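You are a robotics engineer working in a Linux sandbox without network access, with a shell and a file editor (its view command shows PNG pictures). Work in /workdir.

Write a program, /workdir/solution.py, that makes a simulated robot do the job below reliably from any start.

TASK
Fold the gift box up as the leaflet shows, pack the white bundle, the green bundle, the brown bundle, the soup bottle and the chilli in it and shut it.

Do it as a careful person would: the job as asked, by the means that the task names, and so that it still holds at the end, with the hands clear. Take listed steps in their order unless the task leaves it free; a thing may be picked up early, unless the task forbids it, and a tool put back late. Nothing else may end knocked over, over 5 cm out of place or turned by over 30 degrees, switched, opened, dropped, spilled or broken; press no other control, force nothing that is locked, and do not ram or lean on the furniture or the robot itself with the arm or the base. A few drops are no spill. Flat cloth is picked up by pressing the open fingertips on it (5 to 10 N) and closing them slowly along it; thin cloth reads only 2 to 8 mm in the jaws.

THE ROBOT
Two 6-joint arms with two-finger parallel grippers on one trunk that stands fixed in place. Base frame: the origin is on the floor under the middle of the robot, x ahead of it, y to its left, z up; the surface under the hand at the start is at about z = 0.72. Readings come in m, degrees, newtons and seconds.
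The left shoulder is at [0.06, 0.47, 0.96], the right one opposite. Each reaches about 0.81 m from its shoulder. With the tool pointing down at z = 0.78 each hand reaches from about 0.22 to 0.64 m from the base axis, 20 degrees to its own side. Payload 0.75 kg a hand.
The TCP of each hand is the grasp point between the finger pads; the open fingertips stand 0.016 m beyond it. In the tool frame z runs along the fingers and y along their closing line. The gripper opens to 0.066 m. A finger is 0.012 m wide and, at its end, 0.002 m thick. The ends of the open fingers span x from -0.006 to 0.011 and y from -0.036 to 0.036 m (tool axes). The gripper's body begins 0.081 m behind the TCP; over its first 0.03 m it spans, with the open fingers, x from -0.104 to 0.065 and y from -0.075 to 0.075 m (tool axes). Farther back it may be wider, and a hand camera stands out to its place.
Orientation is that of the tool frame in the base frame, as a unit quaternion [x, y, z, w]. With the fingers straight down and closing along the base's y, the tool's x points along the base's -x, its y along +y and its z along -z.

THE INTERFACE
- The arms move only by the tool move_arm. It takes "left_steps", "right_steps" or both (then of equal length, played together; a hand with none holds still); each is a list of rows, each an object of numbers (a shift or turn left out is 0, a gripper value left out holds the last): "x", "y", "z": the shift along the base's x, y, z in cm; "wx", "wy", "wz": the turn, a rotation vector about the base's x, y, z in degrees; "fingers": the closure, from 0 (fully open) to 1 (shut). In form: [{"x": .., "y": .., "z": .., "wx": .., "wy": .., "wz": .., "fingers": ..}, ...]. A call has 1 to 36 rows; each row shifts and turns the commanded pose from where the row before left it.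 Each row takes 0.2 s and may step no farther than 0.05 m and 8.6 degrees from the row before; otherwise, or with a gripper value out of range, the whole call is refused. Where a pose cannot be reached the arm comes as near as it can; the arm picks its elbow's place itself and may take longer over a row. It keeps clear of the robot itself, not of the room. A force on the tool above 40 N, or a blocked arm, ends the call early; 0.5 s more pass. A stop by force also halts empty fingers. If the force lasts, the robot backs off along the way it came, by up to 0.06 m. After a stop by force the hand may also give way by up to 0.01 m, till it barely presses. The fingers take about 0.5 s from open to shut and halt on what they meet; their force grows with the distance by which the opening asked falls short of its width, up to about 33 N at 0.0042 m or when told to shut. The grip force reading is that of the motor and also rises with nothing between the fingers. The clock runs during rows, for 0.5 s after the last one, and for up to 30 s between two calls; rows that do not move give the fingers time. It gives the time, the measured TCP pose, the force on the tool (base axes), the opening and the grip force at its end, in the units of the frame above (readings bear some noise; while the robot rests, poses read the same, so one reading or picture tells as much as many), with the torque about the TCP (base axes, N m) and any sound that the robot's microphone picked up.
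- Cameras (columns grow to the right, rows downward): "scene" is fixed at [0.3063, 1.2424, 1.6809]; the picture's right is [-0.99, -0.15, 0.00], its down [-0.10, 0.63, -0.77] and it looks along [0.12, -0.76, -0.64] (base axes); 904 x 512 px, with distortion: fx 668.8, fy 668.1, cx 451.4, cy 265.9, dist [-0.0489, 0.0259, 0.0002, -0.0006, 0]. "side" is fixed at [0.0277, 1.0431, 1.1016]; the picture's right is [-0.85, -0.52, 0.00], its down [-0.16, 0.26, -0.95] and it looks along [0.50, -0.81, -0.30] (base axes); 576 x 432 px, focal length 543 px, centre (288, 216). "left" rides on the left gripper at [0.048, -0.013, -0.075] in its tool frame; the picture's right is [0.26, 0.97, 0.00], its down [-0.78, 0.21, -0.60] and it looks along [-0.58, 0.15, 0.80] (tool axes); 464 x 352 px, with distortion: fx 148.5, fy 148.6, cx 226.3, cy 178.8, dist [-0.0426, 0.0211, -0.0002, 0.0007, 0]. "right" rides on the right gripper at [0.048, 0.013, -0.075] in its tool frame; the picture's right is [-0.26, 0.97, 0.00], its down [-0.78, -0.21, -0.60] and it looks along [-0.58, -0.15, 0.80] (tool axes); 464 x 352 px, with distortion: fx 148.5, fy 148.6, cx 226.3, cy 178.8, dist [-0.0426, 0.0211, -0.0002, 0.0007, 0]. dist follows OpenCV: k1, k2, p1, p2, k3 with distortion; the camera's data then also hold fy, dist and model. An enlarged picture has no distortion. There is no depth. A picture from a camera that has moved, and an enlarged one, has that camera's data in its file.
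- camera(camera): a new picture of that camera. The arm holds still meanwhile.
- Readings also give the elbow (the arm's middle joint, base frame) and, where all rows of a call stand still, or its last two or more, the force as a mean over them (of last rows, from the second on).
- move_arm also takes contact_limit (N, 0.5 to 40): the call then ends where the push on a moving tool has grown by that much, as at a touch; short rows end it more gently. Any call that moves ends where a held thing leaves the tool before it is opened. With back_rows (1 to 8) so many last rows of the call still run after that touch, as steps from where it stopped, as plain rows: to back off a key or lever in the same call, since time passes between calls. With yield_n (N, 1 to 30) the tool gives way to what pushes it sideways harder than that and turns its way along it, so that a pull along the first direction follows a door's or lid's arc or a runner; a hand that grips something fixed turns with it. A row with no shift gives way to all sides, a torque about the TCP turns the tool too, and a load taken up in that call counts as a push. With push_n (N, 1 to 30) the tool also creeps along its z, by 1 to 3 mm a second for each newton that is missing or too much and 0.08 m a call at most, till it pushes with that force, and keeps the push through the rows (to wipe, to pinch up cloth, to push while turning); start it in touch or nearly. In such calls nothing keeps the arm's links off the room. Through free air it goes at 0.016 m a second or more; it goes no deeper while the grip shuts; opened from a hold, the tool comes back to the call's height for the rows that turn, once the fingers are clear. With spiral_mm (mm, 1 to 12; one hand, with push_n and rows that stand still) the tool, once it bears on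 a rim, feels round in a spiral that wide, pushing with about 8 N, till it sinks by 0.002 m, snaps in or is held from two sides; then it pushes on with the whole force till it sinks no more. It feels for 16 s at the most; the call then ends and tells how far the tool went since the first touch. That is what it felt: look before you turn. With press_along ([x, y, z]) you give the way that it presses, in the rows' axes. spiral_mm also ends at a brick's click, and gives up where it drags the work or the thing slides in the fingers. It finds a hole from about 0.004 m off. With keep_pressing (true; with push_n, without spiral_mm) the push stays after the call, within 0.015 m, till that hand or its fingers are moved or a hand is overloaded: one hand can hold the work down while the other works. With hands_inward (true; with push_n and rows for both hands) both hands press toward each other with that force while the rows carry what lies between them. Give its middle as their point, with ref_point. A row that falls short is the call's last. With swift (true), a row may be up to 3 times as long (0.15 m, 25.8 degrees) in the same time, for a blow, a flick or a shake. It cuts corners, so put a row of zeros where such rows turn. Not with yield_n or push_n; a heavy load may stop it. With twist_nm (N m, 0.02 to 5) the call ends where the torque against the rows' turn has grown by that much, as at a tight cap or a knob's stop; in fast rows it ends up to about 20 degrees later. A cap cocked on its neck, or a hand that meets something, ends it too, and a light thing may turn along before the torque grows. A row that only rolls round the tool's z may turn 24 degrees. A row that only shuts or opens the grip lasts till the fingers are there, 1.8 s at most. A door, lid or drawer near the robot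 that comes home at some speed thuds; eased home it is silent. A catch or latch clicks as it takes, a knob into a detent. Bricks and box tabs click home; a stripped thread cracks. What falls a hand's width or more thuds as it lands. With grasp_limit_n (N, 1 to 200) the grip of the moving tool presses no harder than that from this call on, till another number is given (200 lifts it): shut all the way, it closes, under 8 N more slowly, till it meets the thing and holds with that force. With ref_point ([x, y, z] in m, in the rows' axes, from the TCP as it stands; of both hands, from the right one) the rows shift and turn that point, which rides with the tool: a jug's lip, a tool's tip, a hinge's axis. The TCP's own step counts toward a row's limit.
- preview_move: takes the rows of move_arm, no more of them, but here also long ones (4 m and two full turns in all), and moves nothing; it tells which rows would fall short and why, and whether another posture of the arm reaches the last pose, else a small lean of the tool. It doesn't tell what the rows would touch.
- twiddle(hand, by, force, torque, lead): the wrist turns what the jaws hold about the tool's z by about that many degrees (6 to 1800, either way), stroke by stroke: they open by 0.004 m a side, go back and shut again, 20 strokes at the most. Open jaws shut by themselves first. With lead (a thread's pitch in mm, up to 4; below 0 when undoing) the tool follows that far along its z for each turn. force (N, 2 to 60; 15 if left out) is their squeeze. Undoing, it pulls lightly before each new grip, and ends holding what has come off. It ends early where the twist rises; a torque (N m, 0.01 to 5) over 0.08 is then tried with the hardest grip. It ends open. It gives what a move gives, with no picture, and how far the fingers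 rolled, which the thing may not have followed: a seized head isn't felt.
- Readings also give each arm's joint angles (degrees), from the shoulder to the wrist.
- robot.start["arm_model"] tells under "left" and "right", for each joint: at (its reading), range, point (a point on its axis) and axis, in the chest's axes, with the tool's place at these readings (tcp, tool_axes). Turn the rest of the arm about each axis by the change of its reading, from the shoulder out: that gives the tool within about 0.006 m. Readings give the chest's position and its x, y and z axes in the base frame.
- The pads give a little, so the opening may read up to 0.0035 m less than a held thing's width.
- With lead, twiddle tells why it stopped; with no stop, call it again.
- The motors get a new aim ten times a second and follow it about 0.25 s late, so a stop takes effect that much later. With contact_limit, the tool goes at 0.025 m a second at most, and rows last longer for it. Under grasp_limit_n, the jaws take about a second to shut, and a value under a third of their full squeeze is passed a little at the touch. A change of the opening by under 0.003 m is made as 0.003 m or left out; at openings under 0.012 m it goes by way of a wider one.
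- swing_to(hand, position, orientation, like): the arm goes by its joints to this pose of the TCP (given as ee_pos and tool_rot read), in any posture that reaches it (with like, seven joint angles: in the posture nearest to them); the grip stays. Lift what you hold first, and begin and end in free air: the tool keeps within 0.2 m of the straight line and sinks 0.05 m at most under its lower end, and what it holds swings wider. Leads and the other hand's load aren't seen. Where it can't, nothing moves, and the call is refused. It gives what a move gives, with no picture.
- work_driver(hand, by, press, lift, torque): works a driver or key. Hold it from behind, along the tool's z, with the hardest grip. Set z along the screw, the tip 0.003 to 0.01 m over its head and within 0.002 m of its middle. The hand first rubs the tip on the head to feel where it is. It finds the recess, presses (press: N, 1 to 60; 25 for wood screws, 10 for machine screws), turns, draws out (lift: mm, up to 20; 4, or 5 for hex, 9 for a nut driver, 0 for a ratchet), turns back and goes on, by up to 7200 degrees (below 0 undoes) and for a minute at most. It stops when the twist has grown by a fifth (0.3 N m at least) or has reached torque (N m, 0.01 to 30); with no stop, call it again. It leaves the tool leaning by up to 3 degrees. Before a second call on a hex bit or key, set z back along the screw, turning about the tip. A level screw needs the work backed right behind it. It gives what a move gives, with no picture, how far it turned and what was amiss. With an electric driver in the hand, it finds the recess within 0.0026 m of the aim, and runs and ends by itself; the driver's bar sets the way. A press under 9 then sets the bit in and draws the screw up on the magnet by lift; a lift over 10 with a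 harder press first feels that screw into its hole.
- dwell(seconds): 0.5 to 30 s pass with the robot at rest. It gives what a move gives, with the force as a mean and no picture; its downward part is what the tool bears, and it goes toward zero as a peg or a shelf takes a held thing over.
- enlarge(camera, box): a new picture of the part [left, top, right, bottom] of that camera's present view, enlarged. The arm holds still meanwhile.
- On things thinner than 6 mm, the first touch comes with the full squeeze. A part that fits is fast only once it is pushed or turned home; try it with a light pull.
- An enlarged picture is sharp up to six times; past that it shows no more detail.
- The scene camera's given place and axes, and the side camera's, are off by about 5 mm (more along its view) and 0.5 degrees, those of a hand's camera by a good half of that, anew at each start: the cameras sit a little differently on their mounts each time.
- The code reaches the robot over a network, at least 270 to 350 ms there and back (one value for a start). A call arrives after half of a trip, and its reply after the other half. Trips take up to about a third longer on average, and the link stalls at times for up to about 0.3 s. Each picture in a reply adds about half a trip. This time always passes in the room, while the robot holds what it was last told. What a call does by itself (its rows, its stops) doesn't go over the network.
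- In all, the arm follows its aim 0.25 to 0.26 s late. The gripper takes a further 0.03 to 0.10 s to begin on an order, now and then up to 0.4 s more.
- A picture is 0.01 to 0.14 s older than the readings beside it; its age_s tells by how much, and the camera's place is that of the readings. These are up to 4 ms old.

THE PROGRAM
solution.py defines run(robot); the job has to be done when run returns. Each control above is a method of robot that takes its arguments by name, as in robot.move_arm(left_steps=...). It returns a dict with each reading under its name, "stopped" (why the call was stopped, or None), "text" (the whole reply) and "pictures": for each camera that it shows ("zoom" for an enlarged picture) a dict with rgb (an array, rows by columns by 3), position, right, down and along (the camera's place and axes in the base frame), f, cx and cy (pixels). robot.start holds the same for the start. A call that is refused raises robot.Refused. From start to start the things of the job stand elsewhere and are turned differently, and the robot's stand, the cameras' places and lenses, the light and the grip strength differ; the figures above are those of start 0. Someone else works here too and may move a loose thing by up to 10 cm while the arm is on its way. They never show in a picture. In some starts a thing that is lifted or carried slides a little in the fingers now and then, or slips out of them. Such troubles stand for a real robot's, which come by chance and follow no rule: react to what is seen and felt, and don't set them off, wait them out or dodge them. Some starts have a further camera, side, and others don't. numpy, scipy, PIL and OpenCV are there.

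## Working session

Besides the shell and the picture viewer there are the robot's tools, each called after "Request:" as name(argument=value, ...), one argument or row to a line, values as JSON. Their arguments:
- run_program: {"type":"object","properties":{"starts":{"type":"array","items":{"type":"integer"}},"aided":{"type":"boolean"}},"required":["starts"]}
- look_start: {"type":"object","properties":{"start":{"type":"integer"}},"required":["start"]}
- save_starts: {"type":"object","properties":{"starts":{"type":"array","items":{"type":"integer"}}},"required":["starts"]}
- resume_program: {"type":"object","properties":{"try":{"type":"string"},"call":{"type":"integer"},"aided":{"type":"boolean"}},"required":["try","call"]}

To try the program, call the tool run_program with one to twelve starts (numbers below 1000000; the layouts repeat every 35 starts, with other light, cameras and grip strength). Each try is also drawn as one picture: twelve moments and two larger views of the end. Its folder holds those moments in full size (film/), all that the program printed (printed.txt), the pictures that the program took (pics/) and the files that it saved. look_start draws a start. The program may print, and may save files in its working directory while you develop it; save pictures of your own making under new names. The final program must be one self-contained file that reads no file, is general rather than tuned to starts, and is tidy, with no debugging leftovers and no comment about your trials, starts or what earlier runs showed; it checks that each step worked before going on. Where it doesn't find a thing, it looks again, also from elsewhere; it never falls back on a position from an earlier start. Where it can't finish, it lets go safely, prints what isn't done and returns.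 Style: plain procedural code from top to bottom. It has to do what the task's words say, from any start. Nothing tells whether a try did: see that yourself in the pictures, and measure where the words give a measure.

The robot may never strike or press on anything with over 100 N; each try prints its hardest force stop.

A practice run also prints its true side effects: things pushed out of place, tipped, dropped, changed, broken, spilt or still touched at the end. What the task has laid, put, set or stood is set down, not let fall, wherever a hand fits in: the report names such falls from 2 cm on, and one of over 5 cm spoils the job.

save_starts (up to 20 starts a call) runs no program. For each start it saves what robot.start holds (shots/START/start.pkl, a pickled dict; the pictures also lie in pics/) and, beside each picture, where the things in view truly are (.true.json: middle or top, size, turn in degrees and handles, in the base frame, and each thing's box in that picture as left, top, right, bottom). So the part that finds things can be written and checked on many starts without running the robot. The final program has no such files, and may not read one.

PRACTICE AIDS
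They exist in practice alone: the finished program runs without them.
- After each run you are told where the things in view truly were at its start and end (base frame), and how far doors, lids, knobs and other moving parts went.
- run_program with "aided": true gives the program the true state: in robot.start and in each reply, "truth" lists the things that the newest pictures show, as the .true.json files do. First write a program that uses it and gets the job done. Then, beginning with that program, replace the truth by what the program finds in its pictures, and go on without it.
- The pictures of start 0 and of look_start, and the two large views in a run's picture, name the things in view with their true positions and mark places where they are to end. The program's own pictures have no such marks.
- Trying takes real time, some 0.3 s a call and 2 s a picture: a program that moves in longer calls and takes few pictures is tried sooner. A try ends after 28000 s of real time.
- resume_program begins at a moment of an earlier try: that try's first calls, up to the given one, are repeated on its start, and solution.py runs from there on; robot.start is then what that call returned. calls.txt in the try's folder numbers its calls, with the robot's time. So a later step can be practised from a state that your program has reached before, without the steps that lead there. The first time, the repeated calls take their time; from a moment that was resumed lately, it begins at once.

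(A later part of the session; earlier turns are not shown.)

```bash
cd /workdir; ls runs | tail -15; W=230 src/dev/sum 086 2>/dev/null | head -60 || true; ls src src/dev
```

```text
084_start135
084_start30
084_start65
086_start1000
086_start10144
086_start11160
086_start12176
086_start2016
086_start3032
086_start4048
086_start5064
086_start6080
086_start7096
086_start8112
086_start9128
src:
a_arms.py
b_box.py
c_find.py
d_carry.py
dry.py
e_fold.py
ed.py
marg.py
mk
off.py
shim.py
t1.py
t10.py
t11.py
t2.py
t3.py
t4.py
t5.py
t6.py
t7.py
t8.py
t9.py
var.py
x_full.py
x_in.py
x_prev.py
x_rec.pyls: cannot access 'src/dev': No such file or directory
```

```bash
cd /workdir; ls runs/086_start5064; grep -n -i -B8 -A8 "Trouble" runs/086_start5064/out.txt | cut -c1-260 | head -80
```

```text
calls.txt
film
film.png
out.txt
pics
printed.txt
snaps.pkl
solution.py
views.pkl
45-143 survey:9 spot chilli [ 1.9 -3.4  0. ] 0.18@3
46-== measure_arms 144 t344
47-147 slide:6 see l 103/1.00 [-0.9 -2.  -0.1] 
48-150 hold:2 see l 103/1.00 [-1.  -2.1 -0.2] 
49-152 hold:4 L(-1 24 5.0) e(-1 -1 2) f(0 0 -5) w0.0 [333,298,10,t0]
50-153 hold:5 L(0 23 5.2) e(1 -1 1) f(-1 1 -16) w0.0 [334,297,10,t0]
51-154 ! ['stopped in row 5 (left hand): the force on the tool passed its limit at 40 N (the readings are from after the stop); the commanded pose is now the measured one']
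52-154 drag:7 L(-21 238 6.1) e(0 0 0) f(0 0 0) w0.0 [337,291,10,t0]
53:TROUBLE 154 Trouble('the left arm was stopped on its way') measure_arms:1270 slide:1135 drag:1117 work:301 move:296 play:1660 play:265 
54-155 let_go:5 L(-21 239 5.8) e(0 1 1) f(1 -1 -2) w0.0 
55-156 let_go:6 L(-20 239 6.0) e(1 1 1) f(1 -2 -3) w15.0 [335,291,10,t0]
56-159 let_go:5 R(-101 -372 170.1) e(0 1 0) f(0 0 1) w66.0 [335,292,10,t0]
57-160 let_go:6 R(-101 -372 170.1) e(0 1 0) f(0 0 1) w66.0 
58-== measure_arms 162 t378
59-165 slide:6 see l 85/1.00 [-0.5 -0.6 -0.1] 
60-168 slide:6 see l 105/1.00 [-1.4 -2.5 -0.1] 
61-171 hold:2 see l 104/1.00 [-1.3 -2.5 -0.1] 
```

```bash
cd /workdir; sed -n 40,90p runs/086_start5064/out.txt | cut -c1-240; sed -n 150,158p runs/086_start5064/calls.txt | cut -c1-900; grep -n "def drag\b\|def slide\|def hold\|def measure_arms\|def drag(" -A32 src/e_fold.py | head -190
```

```text
140 look_at_t:7 spot green bundle [ 2.  -3.4 -0.5] 0.27@8
143 survey:9 spot white bundle [ 1.5 -7.9  1. ] 0.27@0
143 survey:9 spot green bundle [ 4.5 -3.9  0. ] 0.30@8
143 survey:9 spot brown bundle [ 2.  -6.9  0.5] 0.30@8
143 survey:9 spot soup bottle [ 3.  -3.4 -0.5] 0.15@7
143 survey:9 spot chilli [ 1.9 -3.4  0. ] 0.18@3
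== measure_arms 144 t344
147 slide:6 see l 103/1.00 [-0.9 -2.  -0.1] 
150 hold:2 see l 103/1.00 [-1.  -2.1 -0.2] 
152 hold:4 L(-1 24 5.0) e(-1 -1 2) f(0 0 -5) w0.0 [333,298,10,t0]
153 hold:5 L(0 23 5.2) e(1 -1 1) f(-1 1 -16) w0.0 [334,297,10,t0]
154 ! ['stopped in row 5 (left hand): the force on the tool passed its limit at 40 N (the readings are from after the stop); the commanded pose is now the measured one']
154 drag:7 L(-21 238 6.1) e(0 0 0) f(0 0 0) w0.0 [337,291,10,t0]
TROUBLE 154 Trouble('the left arm was stopped on its way') measure_arms:1270 slide:1135 drag:1117 work:301 move:296 play:1660 play:265 
155 let_go:5 L(-21 239 5.8) e(0 1 1) f(1 -1 -2) w0.0 
156 let_go:6 L(-20 239 6.0) e(1 1 1) f(1 -2 -3) w15.0 [335,291,10,t0]
159 let_go:5 R(-101 -372 170.1) e(0 1 0) f(0 0 1) w66.0 [335,292,10,t0]
160 let_go:6 R(-101 -372 170.1) e(0 1 0) f(0 0 1) w66.0 
== measure_arms 162 t378
165 slide:6 see l 85/1.00 [-0.5 -0.6 -0.1] 
168 slide:6 see l 105/1.00 [-1.4 -2.5 -0.1] 
171 hold:2 see l 104/1.00 [-1.3 -2.5 -0.1] 
173 hold:4 L(0 24 5.5) e(0 -1 2) f(0 0 -4) w0.0 [335,291,10,t0]
174 hold:5 L(1 23 5.3) e(1 -1 1) f(-2 1 -14) w0.0 [336,290,10,t0]
175 drag:7 L(2 26 6.1) e(2 3 1) f(0 -3 -14) w0.0 [394,88,10,t0]
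176 drag:7 L(2 25 6.3) e(1 2 1) f(-1 -3 -15) w0.0 [394,87,10,t0]
177 drag:8 L(2 23 6.2) e(0 -2 1) f(0 1 0) w0.0 [394,86,10,t0]
181 slide:6 see l 165/1.00 [ 0.8 -1.   0.4] 
185 hold:2 see r 153/0.99 [ 0.5 -1.5  0.4] 
187 hold:4 R(2 -25 7.1) e(2 0 4) f(1 1 -3) w0.0 [395,87,10,t0]
188 hold:5 R(2 -25 7.0) e(0 0 1) f(1 1 -8) w0.0 
191 hold:2 see l 216/1.00 [ 0.  -0.9  0.4] 
193 hold:4 L(27 267 3.6) e(1 2 1) f(0 -1 -1) w0.0 
194 hold:5 L(27 267 3.5) e(0 0 1) f(0 0 -16) w0.0 
195 drag:7 L(27 267 3.4) e(0 0 0) f(3 1 -11) w0.0 [398,87,8,t0]
196 drag:7 L(28 267 3.4) e(1 0 0) f(2 1 -9) w0.0 [401,87,6,t0]
197 drag:7 L(29 267 3.4) e(2 0 0) f(-2 0 -12) w0.0 [402,87,6,t0]
198 drag:8 L(29 267 3.4) e(0 0 1) f(0 0 -2) w0.0 
204 slide:6 see l 169/0.99 [-0.4 -0.4 -0.3] 
207 hold:2 see l 176/1.00 [-0.3 -0.9 -0.3] 
209 hold:4 L(0 24 6.3) e(0 -1 3) f(1 -1 -4) w0.0 [402,86,6,t0]
210 hold:5 L(0 24 6.1) e(0 0 1) f(0 0 -15) w0.0 
211 drag:7 L(-4 25 6.2) e(-4 1 0) f(-3 -1 -15) w0.0 [390,82,5,t0]
212 drag:7 L(1 24 5.8) e(0 0 0) f(2 1 -13) w0.0 [395,82,5,t0]
213 drag:8 L(6 23 6.6) e(5 -1 2) f(-2 2 0) w0.0 [400,82,6,t0]
217 slide:6 see l 167/0.99 [-0.2 -1.4 -0.4] 
292 cal 0.9 [12, 11] [402.7  83.8   5.5] [3.7 0.8 0. ] [ 4.3 -1.1 -3.8] [-4.5  0.6  4.3]
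292 cal 0.9 [12, 11] [402.7  83.8   5.5] [3.7 0.8 0. ] [ 4.3 -1.1 -3.8] [-4.5  0.6  4.3]
== pry_sides 292 t649
295 slide:6 see l 170/1.00 [-0.3 -0.6 -0.5] 
298 hold:2 see l 171/1.00 [-0.3 -0.6 -0.5] 
150 355.3 s camera
151 357.3 s move_arm
152 359.1 s move_arm
153 360.6 s move_arm
154 362.4 s move_arm
155 363.6 s move_arm
156 364.8 s move_arm
157 367.1 s move_arm
158 372.9 s move_arm
11:def hold(hand, spot, R, width, force=20):
12-    """Press the fingertips on flat card."""
13-    hover(hand, (*spot, 120), R, OPEN)
14-    move(hand, at((*spot, 70), R, width), at((*spot, 15), R))
15-    work(hand, at((*spot, 3), R), step=3)
16-    press(hand, force)
17-    require(finger(hand)[2] < 16, f"the {hand} hand did not get down to the card")
18-
19-
20:def drag(hand, poses, pull):
21-    """Pull the box through these poses (x, y, yaw) under the pressing fingertips, and let go."""
22-    point, R = finger(hand), tip_pose(hand, joints(hand))[1]
23-    for pose in poses + poses[-1:]:
24-        state["box"].update(zip(POSE, pose))
25-        start, end = tip_pose(hand, joints(hand))[0], at(point, R)["p"]
26-        push = pull * (end - start) / max(4, length(end - start)) - 14 * UP
27-        work(hand, over(start, R, push=push), over(end, R, push=push), step=12)
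28-    press(hand, 0)
29-    rise(hand, 120)
30-
31-
32:def slide(station):
33-    """Drag the box to a station by its floor, and turn it by its lid while the other hand pins the floor."""
34-    x, y, yaw, tolerance = state["station"] = station
35-    pin, leans = np.array([0, -25, 0]), (20, -np.interp(y, [50, 145], [20, 42]))
36-    for slack in np.linspace(1, 1.5, 10):
37-        left, right = (box_frame()[0].T @ pointing(90, 0, lean) for lean in leans)
38-        hover("left", (0, 25, 120), left, OPEN)
39-        (axes, origin), turn = box_frame(), yaw - state["box"]["yaw"]
40-        way = np.array([x + state["standoff"], y, 0]) + rz(yaw) @ pin - origin - axes @ pin
41-        if length(way) < 5 * slack and abs(turn) < tolerance * slack:
42-            return
43-        if length(way) > 12 or abs(turn) < tolerance * slack:
44-            hold("left", (0, 25), left, 0, 14)
45-            drag("left", [(*(origin + way)[:2], state["box"]["yaw"])], 3.5)
46-            continue
47-        spot = np.clip(2.5 * state["box"]["yaw"], -80, 80), 265
48-        swing("left", at((*spot, 120), pointing(-90)))
49-        hold("right", pin[:2], right, 0, 7)
50-        hold("left", spot, pointing(-90), 0, 14)
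51-        axes, origin = box_frame()
52-        drag("left", [(*(origin + axes @ pin - rz(angle) @ pin)[:2], angle)
53-                      for angle in state["box"]["yaw"] + turn * np.array([0.6, 1.2])], 5)
54-        rise("right", 120)
55-        rest("right")
56-    raise Trouble("the box can't be slid into place")
57-
58-
59-def crease(name, along):
60-    """A point of a panel's crease on the table, the way out from it and the panel's depth."""
61-    panel = PANELS[name]
62-    out = np.cross(UP, panel["axis"])
63-    hinge = panel["hinge"] + np.abs(panel["axis"]) * along
64-    return hinge, out, ((panel["outline"] - hinge[:2]) @ out[:2]).max()
--
179:def measure_arms():
180-    slide(SIDES_STATION)
181-    rest("left")
182-    calibrate(NEAR_STANDS)
183-
184-
185-def pry_sides():
186-    slide(PRYING_STATION)
187-    pry("left", "far side", 45, -90)
188-    pry("left", "near side", 0, -90)
189-
190-
191-def raise_sides_and_back_ears():
192-    slide(SIDES_STATION)
193-    rest("left")
194-    hold("right", (15, -70), pointing(-90, 0, -30), 20)
195-    for end, along in (("near", 20), ("far", 40)):
196-        if state["box"].get(end + " back ear", 0) < 60:
197-            overfolds = (140, 20, 15), (142, 21, 30), (144, 21, 30)
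198-            fold_up(end + " side", along, pointing(90, 0, 10), 89, overfolds)
199-    twist_ear("left", "far back ear", -90)
200-    twist_ear("left", "near back ear", 90)
201-    rise("right", 110)
202-    rest("right")
203-
204-
205-def turn_front_ears_in():
206-    slide(FRONT_STATION)
207-    hold("left", (0, 25), pointing(90, 0, 20), 40)
208-    twist_ear("right", "far front ear", 90)
209-    twist_ear("right", "near front ear", -90)
210-    rise("left", 130)
211-
--
267:def hold_wall_top(hand, u, v, R, force):
268-    """Press the shut fingertips on the narrow top of the front wall."""
269-    for spot in ((u, v), (u, v - 3), (u, v + 3), (u, v)):
270-        rise(hand, 110)
271-        hover(hand, (*spot, 110), R, OPEN)
272-        move(hand, at((*spot, 85), R, 0), at((*spot, 68), R), step=10)
273-        work(hand, at((*spot, WALL_TOP - 1), R), at((*spot, WALL_TOP - 3), R, push=-4 * UP), step=3)
274-        if finger(hand)[2] > WALL_TOP - 4:
275-            return press(hand, force)
276-    raise Trouble("the top of the front wall can't be felt")
277-
278-
279-def lock_front_wall():
280-    """Press on the top of the double wall and ease the pinch, till the tabs click home."""
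281-    state["fixed"] = ("front", "top", "inner", "far side", "near side", "far front ear", "near front ear")
282-    state["box"].update(dict.fromkeys(state["fixed"], 90))
283-    hold_wall_top("left", -68, -79, pointing(75, -20, 14), 10)
284-    for force in (20, 24, 28):
285-        grip("right", 0, 3)
286-        press("left", force)
287-        grip("right", 13, 3)
288-        if state["clicks"] >= 2:
289-            break
290-        press("left", 6)
291-        grip("right", 0)
292-    rise("left", 110)
293-    grip("right", 30)
294-    rise("right", 110)
295-    if state["clicks"] < 2:
296-        state["fixed"] = ()
297-        state["box"].update(front=55, top=50, inner=55)
298-        raise Trouble("the tabs did not click home")
299-
```

```bash
cd /workdir; cat src/a_arms.py
```

```text
"""Fold the gift box, pack the five things in it and shut it.

Lengths are in mm, angles in degrees and forces in N. The table frame is the base frame with z = 0
on the table. The box frame lies under the middle of the box's floor, with u along the front wall
and v toward the lid. Card springs back, so every crease is first folded well past its final angle.
"""
import itertools
import re

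import cv2
import numpy as np
from scipy.optimize import least_squares
from scipy.spatial.transform import Rotation

# What is known so far:
#   robot, reply    the robot and its last readings
#   left, right     each arm's goal, command, load, opening and measured errors
#   box             the box's x, y and yaw, and the angle of each panel that has been folded
#   fixed, loose    the panels that are locked at their angles, and those whose angles are only guessed
#   things, packed  where each thing lies (x, y, yaw), and which are in the box
#   rounds          the sights of the flat blank from which the arms' errors were learnt
#   clicks, searches, standoff   clicks heard, searches for a thing so far, extra distance from the trunk
state = {}


class Trouble(Exception):
    """A step did not work."""


def require(condition, complaint):
    if not condition:
        raise Trouble(complaint)


# ---------------------------------------------------------------------------------------- geometry

UP = np.array([0.0, 0.0, 1.0])
DOWN = np.diag([-1.0, 1.0, -1.0])


def rx(angle):
    c, s = np.cos(np.radians(angle)), np.sin(np.radians(angle))
    return np.array([[1, 0, 0], [0, c, -s], [0, s, c]])


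def ry(angle):
    c, s = np.cos(np.radians(angle)), np.sin(np.radians(angle))
    return np.array([[c, 0, s], [0, 1, 0], [-s, 0, c]])


def rz(angle):
    c, s = np.cos(np.radians(angle)), np.sin(np.radians(angle))
    return np.array([[c, -s, 0], [s, c, 0], [0, 0, 1]])


def matrix(turn):
    return Rotation.from_rotvec(np.radians(turn)).as_matrix()


def turn_of(R):
    return Rotation.from_matrix(R).as_rotvec(degrees=True)


def length(vector):
    return np.linalg.norm(vector, axis=-1)


def pointing(heading, lean_u=0, lean_v=0):
    """Fingers down and closing along v, then turned by heading, the wrist leaning toward u and v."""
    return matrix([-lean_v, lean_u, 0]) @ rz(heading) @ DOWN


def box_frame():
    box = state["box"]
    return rz(box["yaw"]), np.array([box["x"], box["y"], 0])


def in_box_frame(point):
    axes, origin = box_frame()
    return (point - origin) @ axes


# -------------------------------------------------------------------------------------------- arms

HANDS = {"left": -1, "right": 1}
TABLE_HEIGHT = 720
UPPER_ARM, FOREARM, HAND, ELBOW_KINK = 305.85, 300.0, 199.7, 11.227
LIMITS = np.array([[-175, 175], [-104, 70], [2, 178], [-175, 175], [-105, 126], [-175, 175]])
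STIFFNESS = np.array([43, 265, 227, 78, 37, 10.4]) * 1000  # N mm per radian
TIP = np.array([3.0, 0.0, 16.0])  # the point between the fingertips, from the TCP
OPEN = 66
FULL_GRIP = 200
# Corners of the gripper's body and of its cameras, from the tip, in tool axes.
HULL = np.array([(x, side * y, z) for side in (-1, 1) for x, y, z in (
    (22, 75, -97), (-22, 75, -97), (22, 75, -130), (-22, 75, -130),
    (65, 22, -91), (-104, 25, -97), (-120, 25, -130))])


def shoulder(hand):
    return np.array([60.0, -470.0 * HANDS[hand], 960.0 - TABLE_HEIGHT])


def forward(hand, q):
    """The TCP's place, the tool's axes and the Jacobian at the joint angles q."""
    s = HANDS[hand]
    R1 = rz(s * q[0])
    R3 = R1 @ ry(q[1] + q[2] - 90)
    R4 = R3 @ rx(s * q[3])
    R = R4 @ ry(q[4]) @ rx(s * q[5]) @ ry(90)
    base = shoulder(hand)
    elbow = base + R1 @ ry(q[1] + ELBOW_KINK) @ UP * UPPER_ARM
    wrist = elbow + R3[:, 0] * FOREARM
    p = wrist + R[:, 2] * HAND
    axes = np.array([s * UP, R1[:, 1], R1[:, 1], s * R3[:, 0], R4[:, 1], s * R[:, 2]])
    pivots = np.array([base, base, elbow, wrist, wrist, wrist])
    return p, R, np.r_[np.cross(axes, p - pivots).T, axes.T]


def inverse(hand, p, R):
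    """The joint angles for a pose of the TCP, or None if it is too far."""
    s = HANDS[hand]
    wrist = p - HAND * R[:, 2] - shoulder(hand)
    c = (wrist @ wrist - UPPER_ARM ** 2 - FOREARM ** 2) / (2 * UPPER_ARM * FOREARM)
    if abs(c) > 1:
        return None
    inward = np.arctan2(FOREARM * np.sqrt(1 - c * c), UPPER_ARM + FOREARM * c)
    q1 = np.degrees(np.arctan2(wrist[1], wrist[0]))
    q2 = np.degrees(np.arctan2(length(wrist[:2]), wrist[2]) - inward) - ELBOW_KINK
    q3 = np.degrees(np.arccos(c)) + ELBOW_KINK
    M = (rz(q1) @ ry(q2 + q3 - 90)).T @ R @ ry(-90)
    q4, q5, q6 = np.degrees([np.arctan2(M[1, 0], -M[2, 0]), np.arccos(np.clip(M[0, 0], -1, 1)),
                             np.arctan2(M[0, 1], M[0, 2])])
    return np.array([s * q1, q2, q3, s * q4, q5, s * q6])


def levers(hand, q):
    """The level distances (m) from each joint's axis to the TCP and to the wrist."""
    _, R, J = forward(hand, q)
    return J[2] / 1000, (J[2] - HAND * np.cross(J[3:].T, R[:, 2])[:, 2]) / 1000


def misreading(hand, q, errors):
    """How far the joints truly lie from their readings: fixed offsets, and flex under the weight."""
    tool, wrist = levers(hand, q)
    return errors[:6] + np.r_[0, errors[6:10] * [wrist[1], wrist[2], tool[3], tool[4]], 0]


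def lead(hand, q, load):
    """How far the command must lead each joint to bear the weight and a load, and its friction."""
    tool, wrist = levers(hand, q)
    _, R, J = forward(hand, q)
    torque = J.T @ np.r_[load[:3], load[3:] + np.cross(R @ TIP, load[:3])]
    sag = [0, 2.7 * wrist[1], 2.37 * wrist[2] - 0.56 * tool[2], 2.9 * tool[3], 4.5 * tool[4], 0]
    give = np.degrees(torque / STIFFNESS)
    friction = [0.34, max(0.15, abs(1.55 * wrist[1] + 0.5 * give[1])),
                0.19 + abs(0.87 * wrist[2] + 0.45 * give[2]), 0.16, 0.09, 0.32]
    return sag + give, np.array(friction)


def joints(hand):
    """The joint readings, refined with the TCP's finer reading."""
    reply = state["reply"]
    q = np.delete(reply[hand + "_joint angles"], 2).astype(float)
    p, _, J = forward(hand, q)
    miss = np.array(reply[hand + "_ee_pos"]) * 1000 - TABLE_HEIGHT * UP - p
    q[:3] += np.degrees(np.linalg.lstsq(J[:3, :3], miss, rcond=0.05)[0])
    return q


def opening(hand):
    return state["reply"][hand + "_gripper_width"] * 1000


def tip_pose(hand, q):
    """Where the tip truly is when the joints read q."""
    p, R, _ = forward(hand, q + misreading(hand, q, state[hand]["errors"]))
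    return p + R @ TIP, R


def finger(hand, y=0):
    """The point y along the closing line from the tip, in the box frame."""
    p, R = tip_pose(hand, joints(hand))
    return in_box_frame(p + R[:, 1] * y)


def solve(hand, p, R):
    """The readings at which the tip truly has this pose, or None."""
    q = inverse(hand, p - R @ TIP, R)
    if q is None:
        return None
    errors = state[hand]["errors"]
    q = q - misreading(hand, q - misreading(hand, q, errors), errors)
    within = (q > LIMITS[:, 0] + 1.5).all() and (q < LIMITS[:, 1] - 1.5).all()
    return q if within and q[2] > 20 and q[4] > 7 else None


def solve_nearly(hand, p, R):
    """The same, but with the wrist leaning a little toward the shoulder where that is needed."""
    axis = np.cross(UP, shoulder(hand) - p)
    answers = (solve(hand, p, matrix(lean * axis / length(axis)) @ R) for lean in range(7))
    return next((q for q in answers if q is not None), None)


def over(point, R, width=None, y=0, push=(0, 0, 0)):
    """An aim in the table frame for the point y along the closing line, pushing there with a force."""
    arm = R[:, 1] * y
    return dict(p=point - arm, R=R, width=width, load=np.r_[push, np.cross(arm, push)])


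def at(point, R, width=None, y=0, push=(0, 0, 0)):
    """The same in the box frame."""
    axes, origin = box_frame()
    return over(origin + axes @ point, axes @ R, width, y, axes @ push)


def send(hand, rows, **options):
    state["reply"] = state["robot"].move_arm(**{hand + "_steps": rows}, **options)
    state["clicks"] += state["reply"]["text"].count("click")
    return state["reply"]


def wait(seconds):
    state["reply"] = state["robot"].dwell(seconds=seconds)
    state["clicks"] += state["reply"]["text"].count("click")


def start_afresh(hand):
    """Take the arm as it stands, as the robot does after a stop."""
    q = joints(hand)
    load = np.zeros(6)
    state[hand].update(goal=q, command=q + 0.8 * lead(hand, q, load)[0], load=load, moves=0)


def play(hand, path, free):
    """Drive through a path of (joints, load, width). A move through free air also learns its miss."""
    arm = state[hand]
    last = joints(hand) if free and not arm["load"].any() else arm["goal"]
    ahead, friction = lead(hand, last, arm["load"])
    side = np.clip((arm["command"] - last - ahead) / friction, -1, 1)
    p, R, _ = forward(hand, arm["command"])
    path = [(last, arm["load"], arm["width"])] + path
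    rows, reached = [], []
    for i, (q, load, width) in enumerate(path):
        ahead, friction = lead(hand, q, load)
        side = np.clip(side + (path[max(i, 1)][0] - path[max(i, 1) - 1][0]) / 0.02, -1, 1)
        command = np.clip(q + ahead + side * friction, LIMITS[:, 0] + 0.5, LIMITS[:, 1] - 0.5)
        next_p, next_R, _ = forward(hand, command)
        step = np.r_[(next_p - p) / 10, turn_of(next_R @ R.T)]
        parts = int(max(length(step[:3]) / 4.9, length(step[3:]) / 8.5)) + 1
        row = dict(zip(("x", "y", "z", "wx", "wy", "wz"), map(float, step / parts)))
        if width != arm["width"]:
            row["fingers"] = float(np.clip(1 - width / OPEN, 0, 1))
        rows += [row] * parts
        reached += [i] * parts
        p, R = next_p, next_R
        arm.update(command=command, goal=q, load=load, width=width)
    for first in range(0, len(rows), 36):
        reply = send(hand, rows[first:first + 36])
        if reply["stopped"] or "out of reach" in reply["text"]:
            start_afresh(hand)
            if "robot's body" in reply["text"]:
                state["standoff"] = min(state["standoff"] + 8, 16)
            if free and not reply["stopped"] and length(forward(hand, arm["goal"])[0] - p) < 25:
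                return
            require("left the tool" in reply["text"], f"the {hand} arm was stopped on its way")
            row = re.search(r"in row (\d+)", reply["text"])
            done = min(first + (int(row.group(1)) if row else 36), len(rows) - 1)
            arm["width"] = None
            return play(hand, path[reached[done]:], free)
    if free and not arm["load"].any():
        arm["command"] = command + (joints(hand) - q) * (0.35 if arm["moves"] > 1 else 0.8)
        arm["moves"] += 1


def straight_path(hand, q, load, width, aims, step, turn):
    """The path from the joints q through the aims, in steps of at most step and turn, or None."""
    p, R = tip_pose(hand, q)
    path = []
    for aim in aims:
        shift, spin, more = aim["p"] - p, turn_of(aim["R"] @ R.T), aim["load"] - load
        wider = 0 if aim["width"] is None else aim["width"] - width
        count = int(np.ceil(max(1, length(shift) / step, length(spin) / turn, length(more[:3]) / 10)))
        for t in np.arange(1, count + 1) / count:
            before, q = q, solve_nearly(hand, p + shift * t, matrix(spin * t) @ R)
            if q is None or np.abs(q - before).max() > 90:
                return None
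            path.append((q, load + more * t, width + wider * t))
        p, R, load, width = aim["p"], aim["R"], aim["load"], width + wider
    return path


def move(hand, *aims, step=30, turn=6, free=True):
    arm = state[hand]
    path = straight_path(hand, arm["goal"], arm["load"], arm["width"], aims, step, turn)
    require(path, f"the {hand} arm cannot reach where it has to go")
    play(hand, path, free)


def work(hand, *aims, step=30, turn=6):
    """A move in touch with something."""
    move(hand, *aims, step=step, turn=turn, free=False)


def swing(hand, aim):
    """Go through free air by the joints."""
    arm = state[hand]
    q = solve_nearly(hand, aim["p"], aim["R"])
    require(q is not None, f"the {hand} arm cannot reach where it has to go")
    way = q - arm["goal"]
    count = int(max(np.abs(way) @ [1.6, 1.6, 1.2, 0.5, 0.5, 0.5], np.abs(way).max()) / 7) + 1
    width = arm["width"] if aim["width"] is None else aim["width"]
    play(hand, [(arm["goal"] + way * (i + 1) / count, np.zeros(6), width) for i in range(count)], True)


def grip(hand, width, force=FULL_GRIP):
    send(hand, [{"fingers": float(np.clip(1 - width / OPEN, 0, 1))}], grasp_limit_n=force)
    state[hand]["width"] = width


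def press(hand, force, y=0):
    """Press down where the hand stands."""
    state[hand]["goal"] = joints(hand)
    R = box_frame()[0].T @ tip_pose(hand, joints(hand))[1]
    work(hand, at(finger(hand, y) - UP, R, y=y, push=-force * UP))


def rise(hand, height, width=None):
    """Stop pushing and go straight up."""
    p, R = tip_pose(hand, state[hand]["goal"])
    move(hand, over(p, R), over([p[0], p[1], max(height, p[2])], R, width))


def rest(hand):
    swing(hand, over((360, 30 - 330 * HANDS[hand], 170), pointing(45 * HANDS[hand])))
```

```bash
cd /workdir; ls runs/086_start5064/pics | awk 'NR%1==0' | grep -E "^(14[0-9]|15[0-9]|16[0-9])" | head -30; cat src/shim.py | head -120
```

```text
141_right.json
141_right.png
145_right.json
145_right.png
154_right.json
154_right.png
157_right.json
157_right.png


# ===== development shim (not part of the final program)
import pickle, traceback, sys, time
np.set_printoptions(suppress=True, linewidth=200, precision=1)
D = dict(n=0, truth={}, now={}, last=[], views=[], snaps={}, off=np.zeros(3), cheat=(), dry=False, t0=time.time())
TRUE = {'front':'front wall','top':'wall top','inner':'inner wall','back':'back wall','flap':'lid flap','far wing':'right lid wing','near wing':'left lid wing'}
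SHORT = {n:''.join(w[0] for w in n.split()).upper() if ' ' in n else n[:2].title() for n in PANELS}
def say(*a):
    with open('out.txt','a') as f: print(*a,file=f)
def true_box(T):
    if 'gift box' not in T: return {}
    c=np.array(T['gift box']['centre'])*1000; b=dict(x=c[0],y=c[1],yaw=T['gift box']['yaw'])
    for n in list(PANELS)[1:]:
        t=T.get('gift box '+TRUE.get(n,n.replace('far','right').replace('near','left')))
        if t: b[n]=t['now']
    if 'gift box lid' in T and 'back' not in b:
        p=(np.array(T['gift box lid']['pivot'])*1000-c)@rz(b['yaw']); a=np.degrees(np.arctan2(p[2],p[1]-81.5)); b['back']=a if a>2 else 0
    return b
def true_thing(n): t=D['truth'][n]; return np.array([t['centre'][0]*1000,t['centre'][1]*1000,t['yaw']*(n!='chilli')])
def snap(): D['snaps'][D['n']]=pickle.dumps(({k:v for k,v in state.items() if k!='robot'},{k:D[k] for k in('n','truth','off')}))
class Spy:
    def __init__(z,r): z.r=r; z.Refused=r.Refused; z.start=z.note(r.start,0)
    def note(z,r,k=1):
        D['n']+=k; r=dict(r)
        if 'truth' in r: D['now']={t['name']:t for t in r.pop('truth')}; D['truth'].update(D['now'])
        if 'left_ee_pos' in r and k:
            x=[l[:170] for l in r['text'].split('\n') if not l.startswith(('t:','left_','right_','chest','left joints','right joints','truth')) and 'stops so far' not in l]
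            if x and not r.get('pictures'): say(D['n'],'!',x)
        return r
    def __getattr__(z,n): return lambda **k:z.note(getattr(z.r,n)(**k))
def where():
    f=sys._getframe(2); c=[]
    while f and f.f_code.co_name!='run':
        if f.f_code.co_name not in('work','move','play','press','wrapped','hover','see_box','take_view'): c.append('%s:%d'%(f.f_code.co_name[:9],f.f_lineno-f.f_code.co_firstlineno))
        f=f.f_back
    return c[0] if c else ''
def changes():
    b=true_box(D['now']); a=['%s%d'%(SHORT[k],round(v)) for k,v in b.items() if k in SHORT and abs(v)>.7]
    if b: a.insert(0,'[%d,%d,%d,t%d]'%(b['x'],b['y'],b['yaw'],D['now']['gift box']['tilt']))
    new=[x for x in a if x not in D['last']]; key=lambda x:re.match(r'\D+',x.replace('-','')).group(); D['last']=[x for x in D['last'] if key(x) not in map(key,new)]+new
    return ' '.join(new)
def show(h):
    q=joints(h); p,R,J=forward(h,q); Jt=(J[:3]+np.cross(J[3:].T,R@TIP).T).T/STIFFNESS[:,None]
    F=(state[h]['load'][:3]-np.linalg.lstsq(Jt,np.radians(q-state[h]['goal']),rcond=None)[0])@box_frame()[0]; p=finger(h); g=in_box_frame(tip_pose(h,state[h]['goal'])[0])
    say(D['n'],where(),('%s(%.0f %.0f %.1f) e(%.0f %.0f %.0f) f(%.0f %.0f %.0f) w%.1f'%(h[0].upper(),*p,*(p-g),*F,opening(h))).replace('-0 ','0 ').replace('-0)','0)'),changes())
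def traced(f):
    def wrapped(h,*a,**k):
        try: return f(h,*a,**k)
        finally: show(h)
    return wrapped
work,grip=traced(work),traced(grip)
play0=play
def play(*a): play0(*a); snap()
take_view0=take_view
def take_view(h):
    v=take_view0(h); D['views'].append(dict(v,rgb=cv2.imencode('.jpg',v['rgb'],[cv2.IMWRITE_JPEG_QUALITY,98,cv2.IMWRITE_JPEG_SAMPLING_FACTOR,0x111111])[1],n=D['n'],tag=where(),prior=dict(state['box']),things=dict(state['things']),truth=dict(D['truth']),now=list(D['now']),width=opening(h),off=D['off'])); snap(); return v
fit_outline0=fit_outline
def fit_outline(*a): r=fit_outline0(*a); D['q']=r[2:]; return r
see_box0=see_box
def see_box(h,*a):
    if D['dry']: return take_view(h)
    prior=dict(state['box'])
    view=see_box0(h,*a)
    b,t=state['box'],true_box(D['now'])
    snap()
    if not t: return say(D['n'],where(),'see',h[0],'%d/%.2f'%D['q'],' '.join('%s%.0f'%(SHORT.get(k,k),v) for k,v in b.items() if k not in SHORT or abs(v-prior[k])>2)) or view
    e=np.array([b[k]-t[k] for k in('x','y','yaw')])-D['off']; bad=[k for k in b if k in SHORT and k in t and k not in state['fixed'] and abs(b[k]-t[k])>3]
    say(D['n'],where(),'see',h[0],'%d/%.2f'%D['q'],e,' '.join('%s%.0f/%.0f'%(SHORT[k],b[k],t[k]) for k in bad))
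    return view
match_thing0=match_thing
def match_thing(view,n,lifted=0):
    if D['dry']: return state['things'].get(n,true_thing(n)),np.ones(1)-lifted
    r,m=match_thing0(view,n,lifted); w=where()
    if n in D['now'] and (m.min()>0 or 'look' in w):
        e=r-true_thing(n)-D['off']; e[2]=(e[2]+90)%180-90; say(D['n'],w,'spot',n,e,'%.2f@%d'%(m.min(),m.argmin()))
    elif 'look' in w: say(D['n'],w,'spot',n,r,'%.2f@%d'%(m.min(),m.argmin()))
    return r,m
solve_errors0=solve_errors
def solve_errors(rounds):
    r=solve_errors0(rounds); t=true_box(D['truth']); b=state['box']
    if t: D['off']=np.array([b['x']-t['x'],b['y']-t['y'],0])
    say(D['n'],'cal %.1f'%r,[sum(s['hand']==h for s in rounds[-1]) for h in HANDS],np.array(list(b.values())),D['off'],*[state[h]['errors'][10:13] for h in HANDS]); return r
plan_carry0=plan_carry
def plan_carry(h,n,p):
    r=plan_carry0(h,n,p)
    if r: say(D['n'],'plan',h,n,state['things'][n].round(),np.round(r[0]),np.round(r[1]))
    return r
def resume(run,n):
    a,b=pickle.loads(pickle.load(open(f'/workdir/runs/{run}/snaps.pkl','rb'))[n]); state.update(fixed={},loose=()); state.update(a); D.update(b)
def resume_any(*options):
    for run,n in options:
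        if abs(pickle.loads(pickle.load(open(f'/workdir/runs/{run}/snaps.pkl','rb'))[n])[0]['reply']['t']-state['robot'].start['t'])<3: return resume(run,n)
    raise KeyError(state['robot'].start['t'])
def steps(first=0,last=99):
    for s in STEPS[first:last]:
        def logged():
            say('==',s.__name__,D['n'],'t%.0f'%state['reply']['t']); snap()
            try: s()
            except Exception as e:
                say('TROUBLE',D['n'],repr(e)[:200],' '.join('%s:%d'%(f.name,f.lineno) for f in traceback.extract_tb(e.__traceback__)[1:] if f.name not in('wrapped','require')),changes()); raise
        assert any(attempt(logged) for _ in range(D.get('tries',3)))


def run(robot):
    robot=Spy(robot)
    if 'left_ee_pos' in robot.start: begin(robot)
    state['robot']=robot
    try: main()
    except Exception as e:
        say('FAIL',D['n'],repr(e)[:300],' '.join('%s:%d'%(f.name,f.lineno) for f in traceback.extract_tb(e.__traceback__)[2:]),changes())
    else: say('DONE',D['n'],'t%.0f'%state['reply']['t'],{SHORT.get(k,k):round(v) for k,v in true_box(D['now']).items()})
    finally:
        if not D['dry']: pickle.dump(D['views'],open('views.pkl','wb')); pickle.dump(D['snaps'],open('snaps.pkl','wb'))
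```

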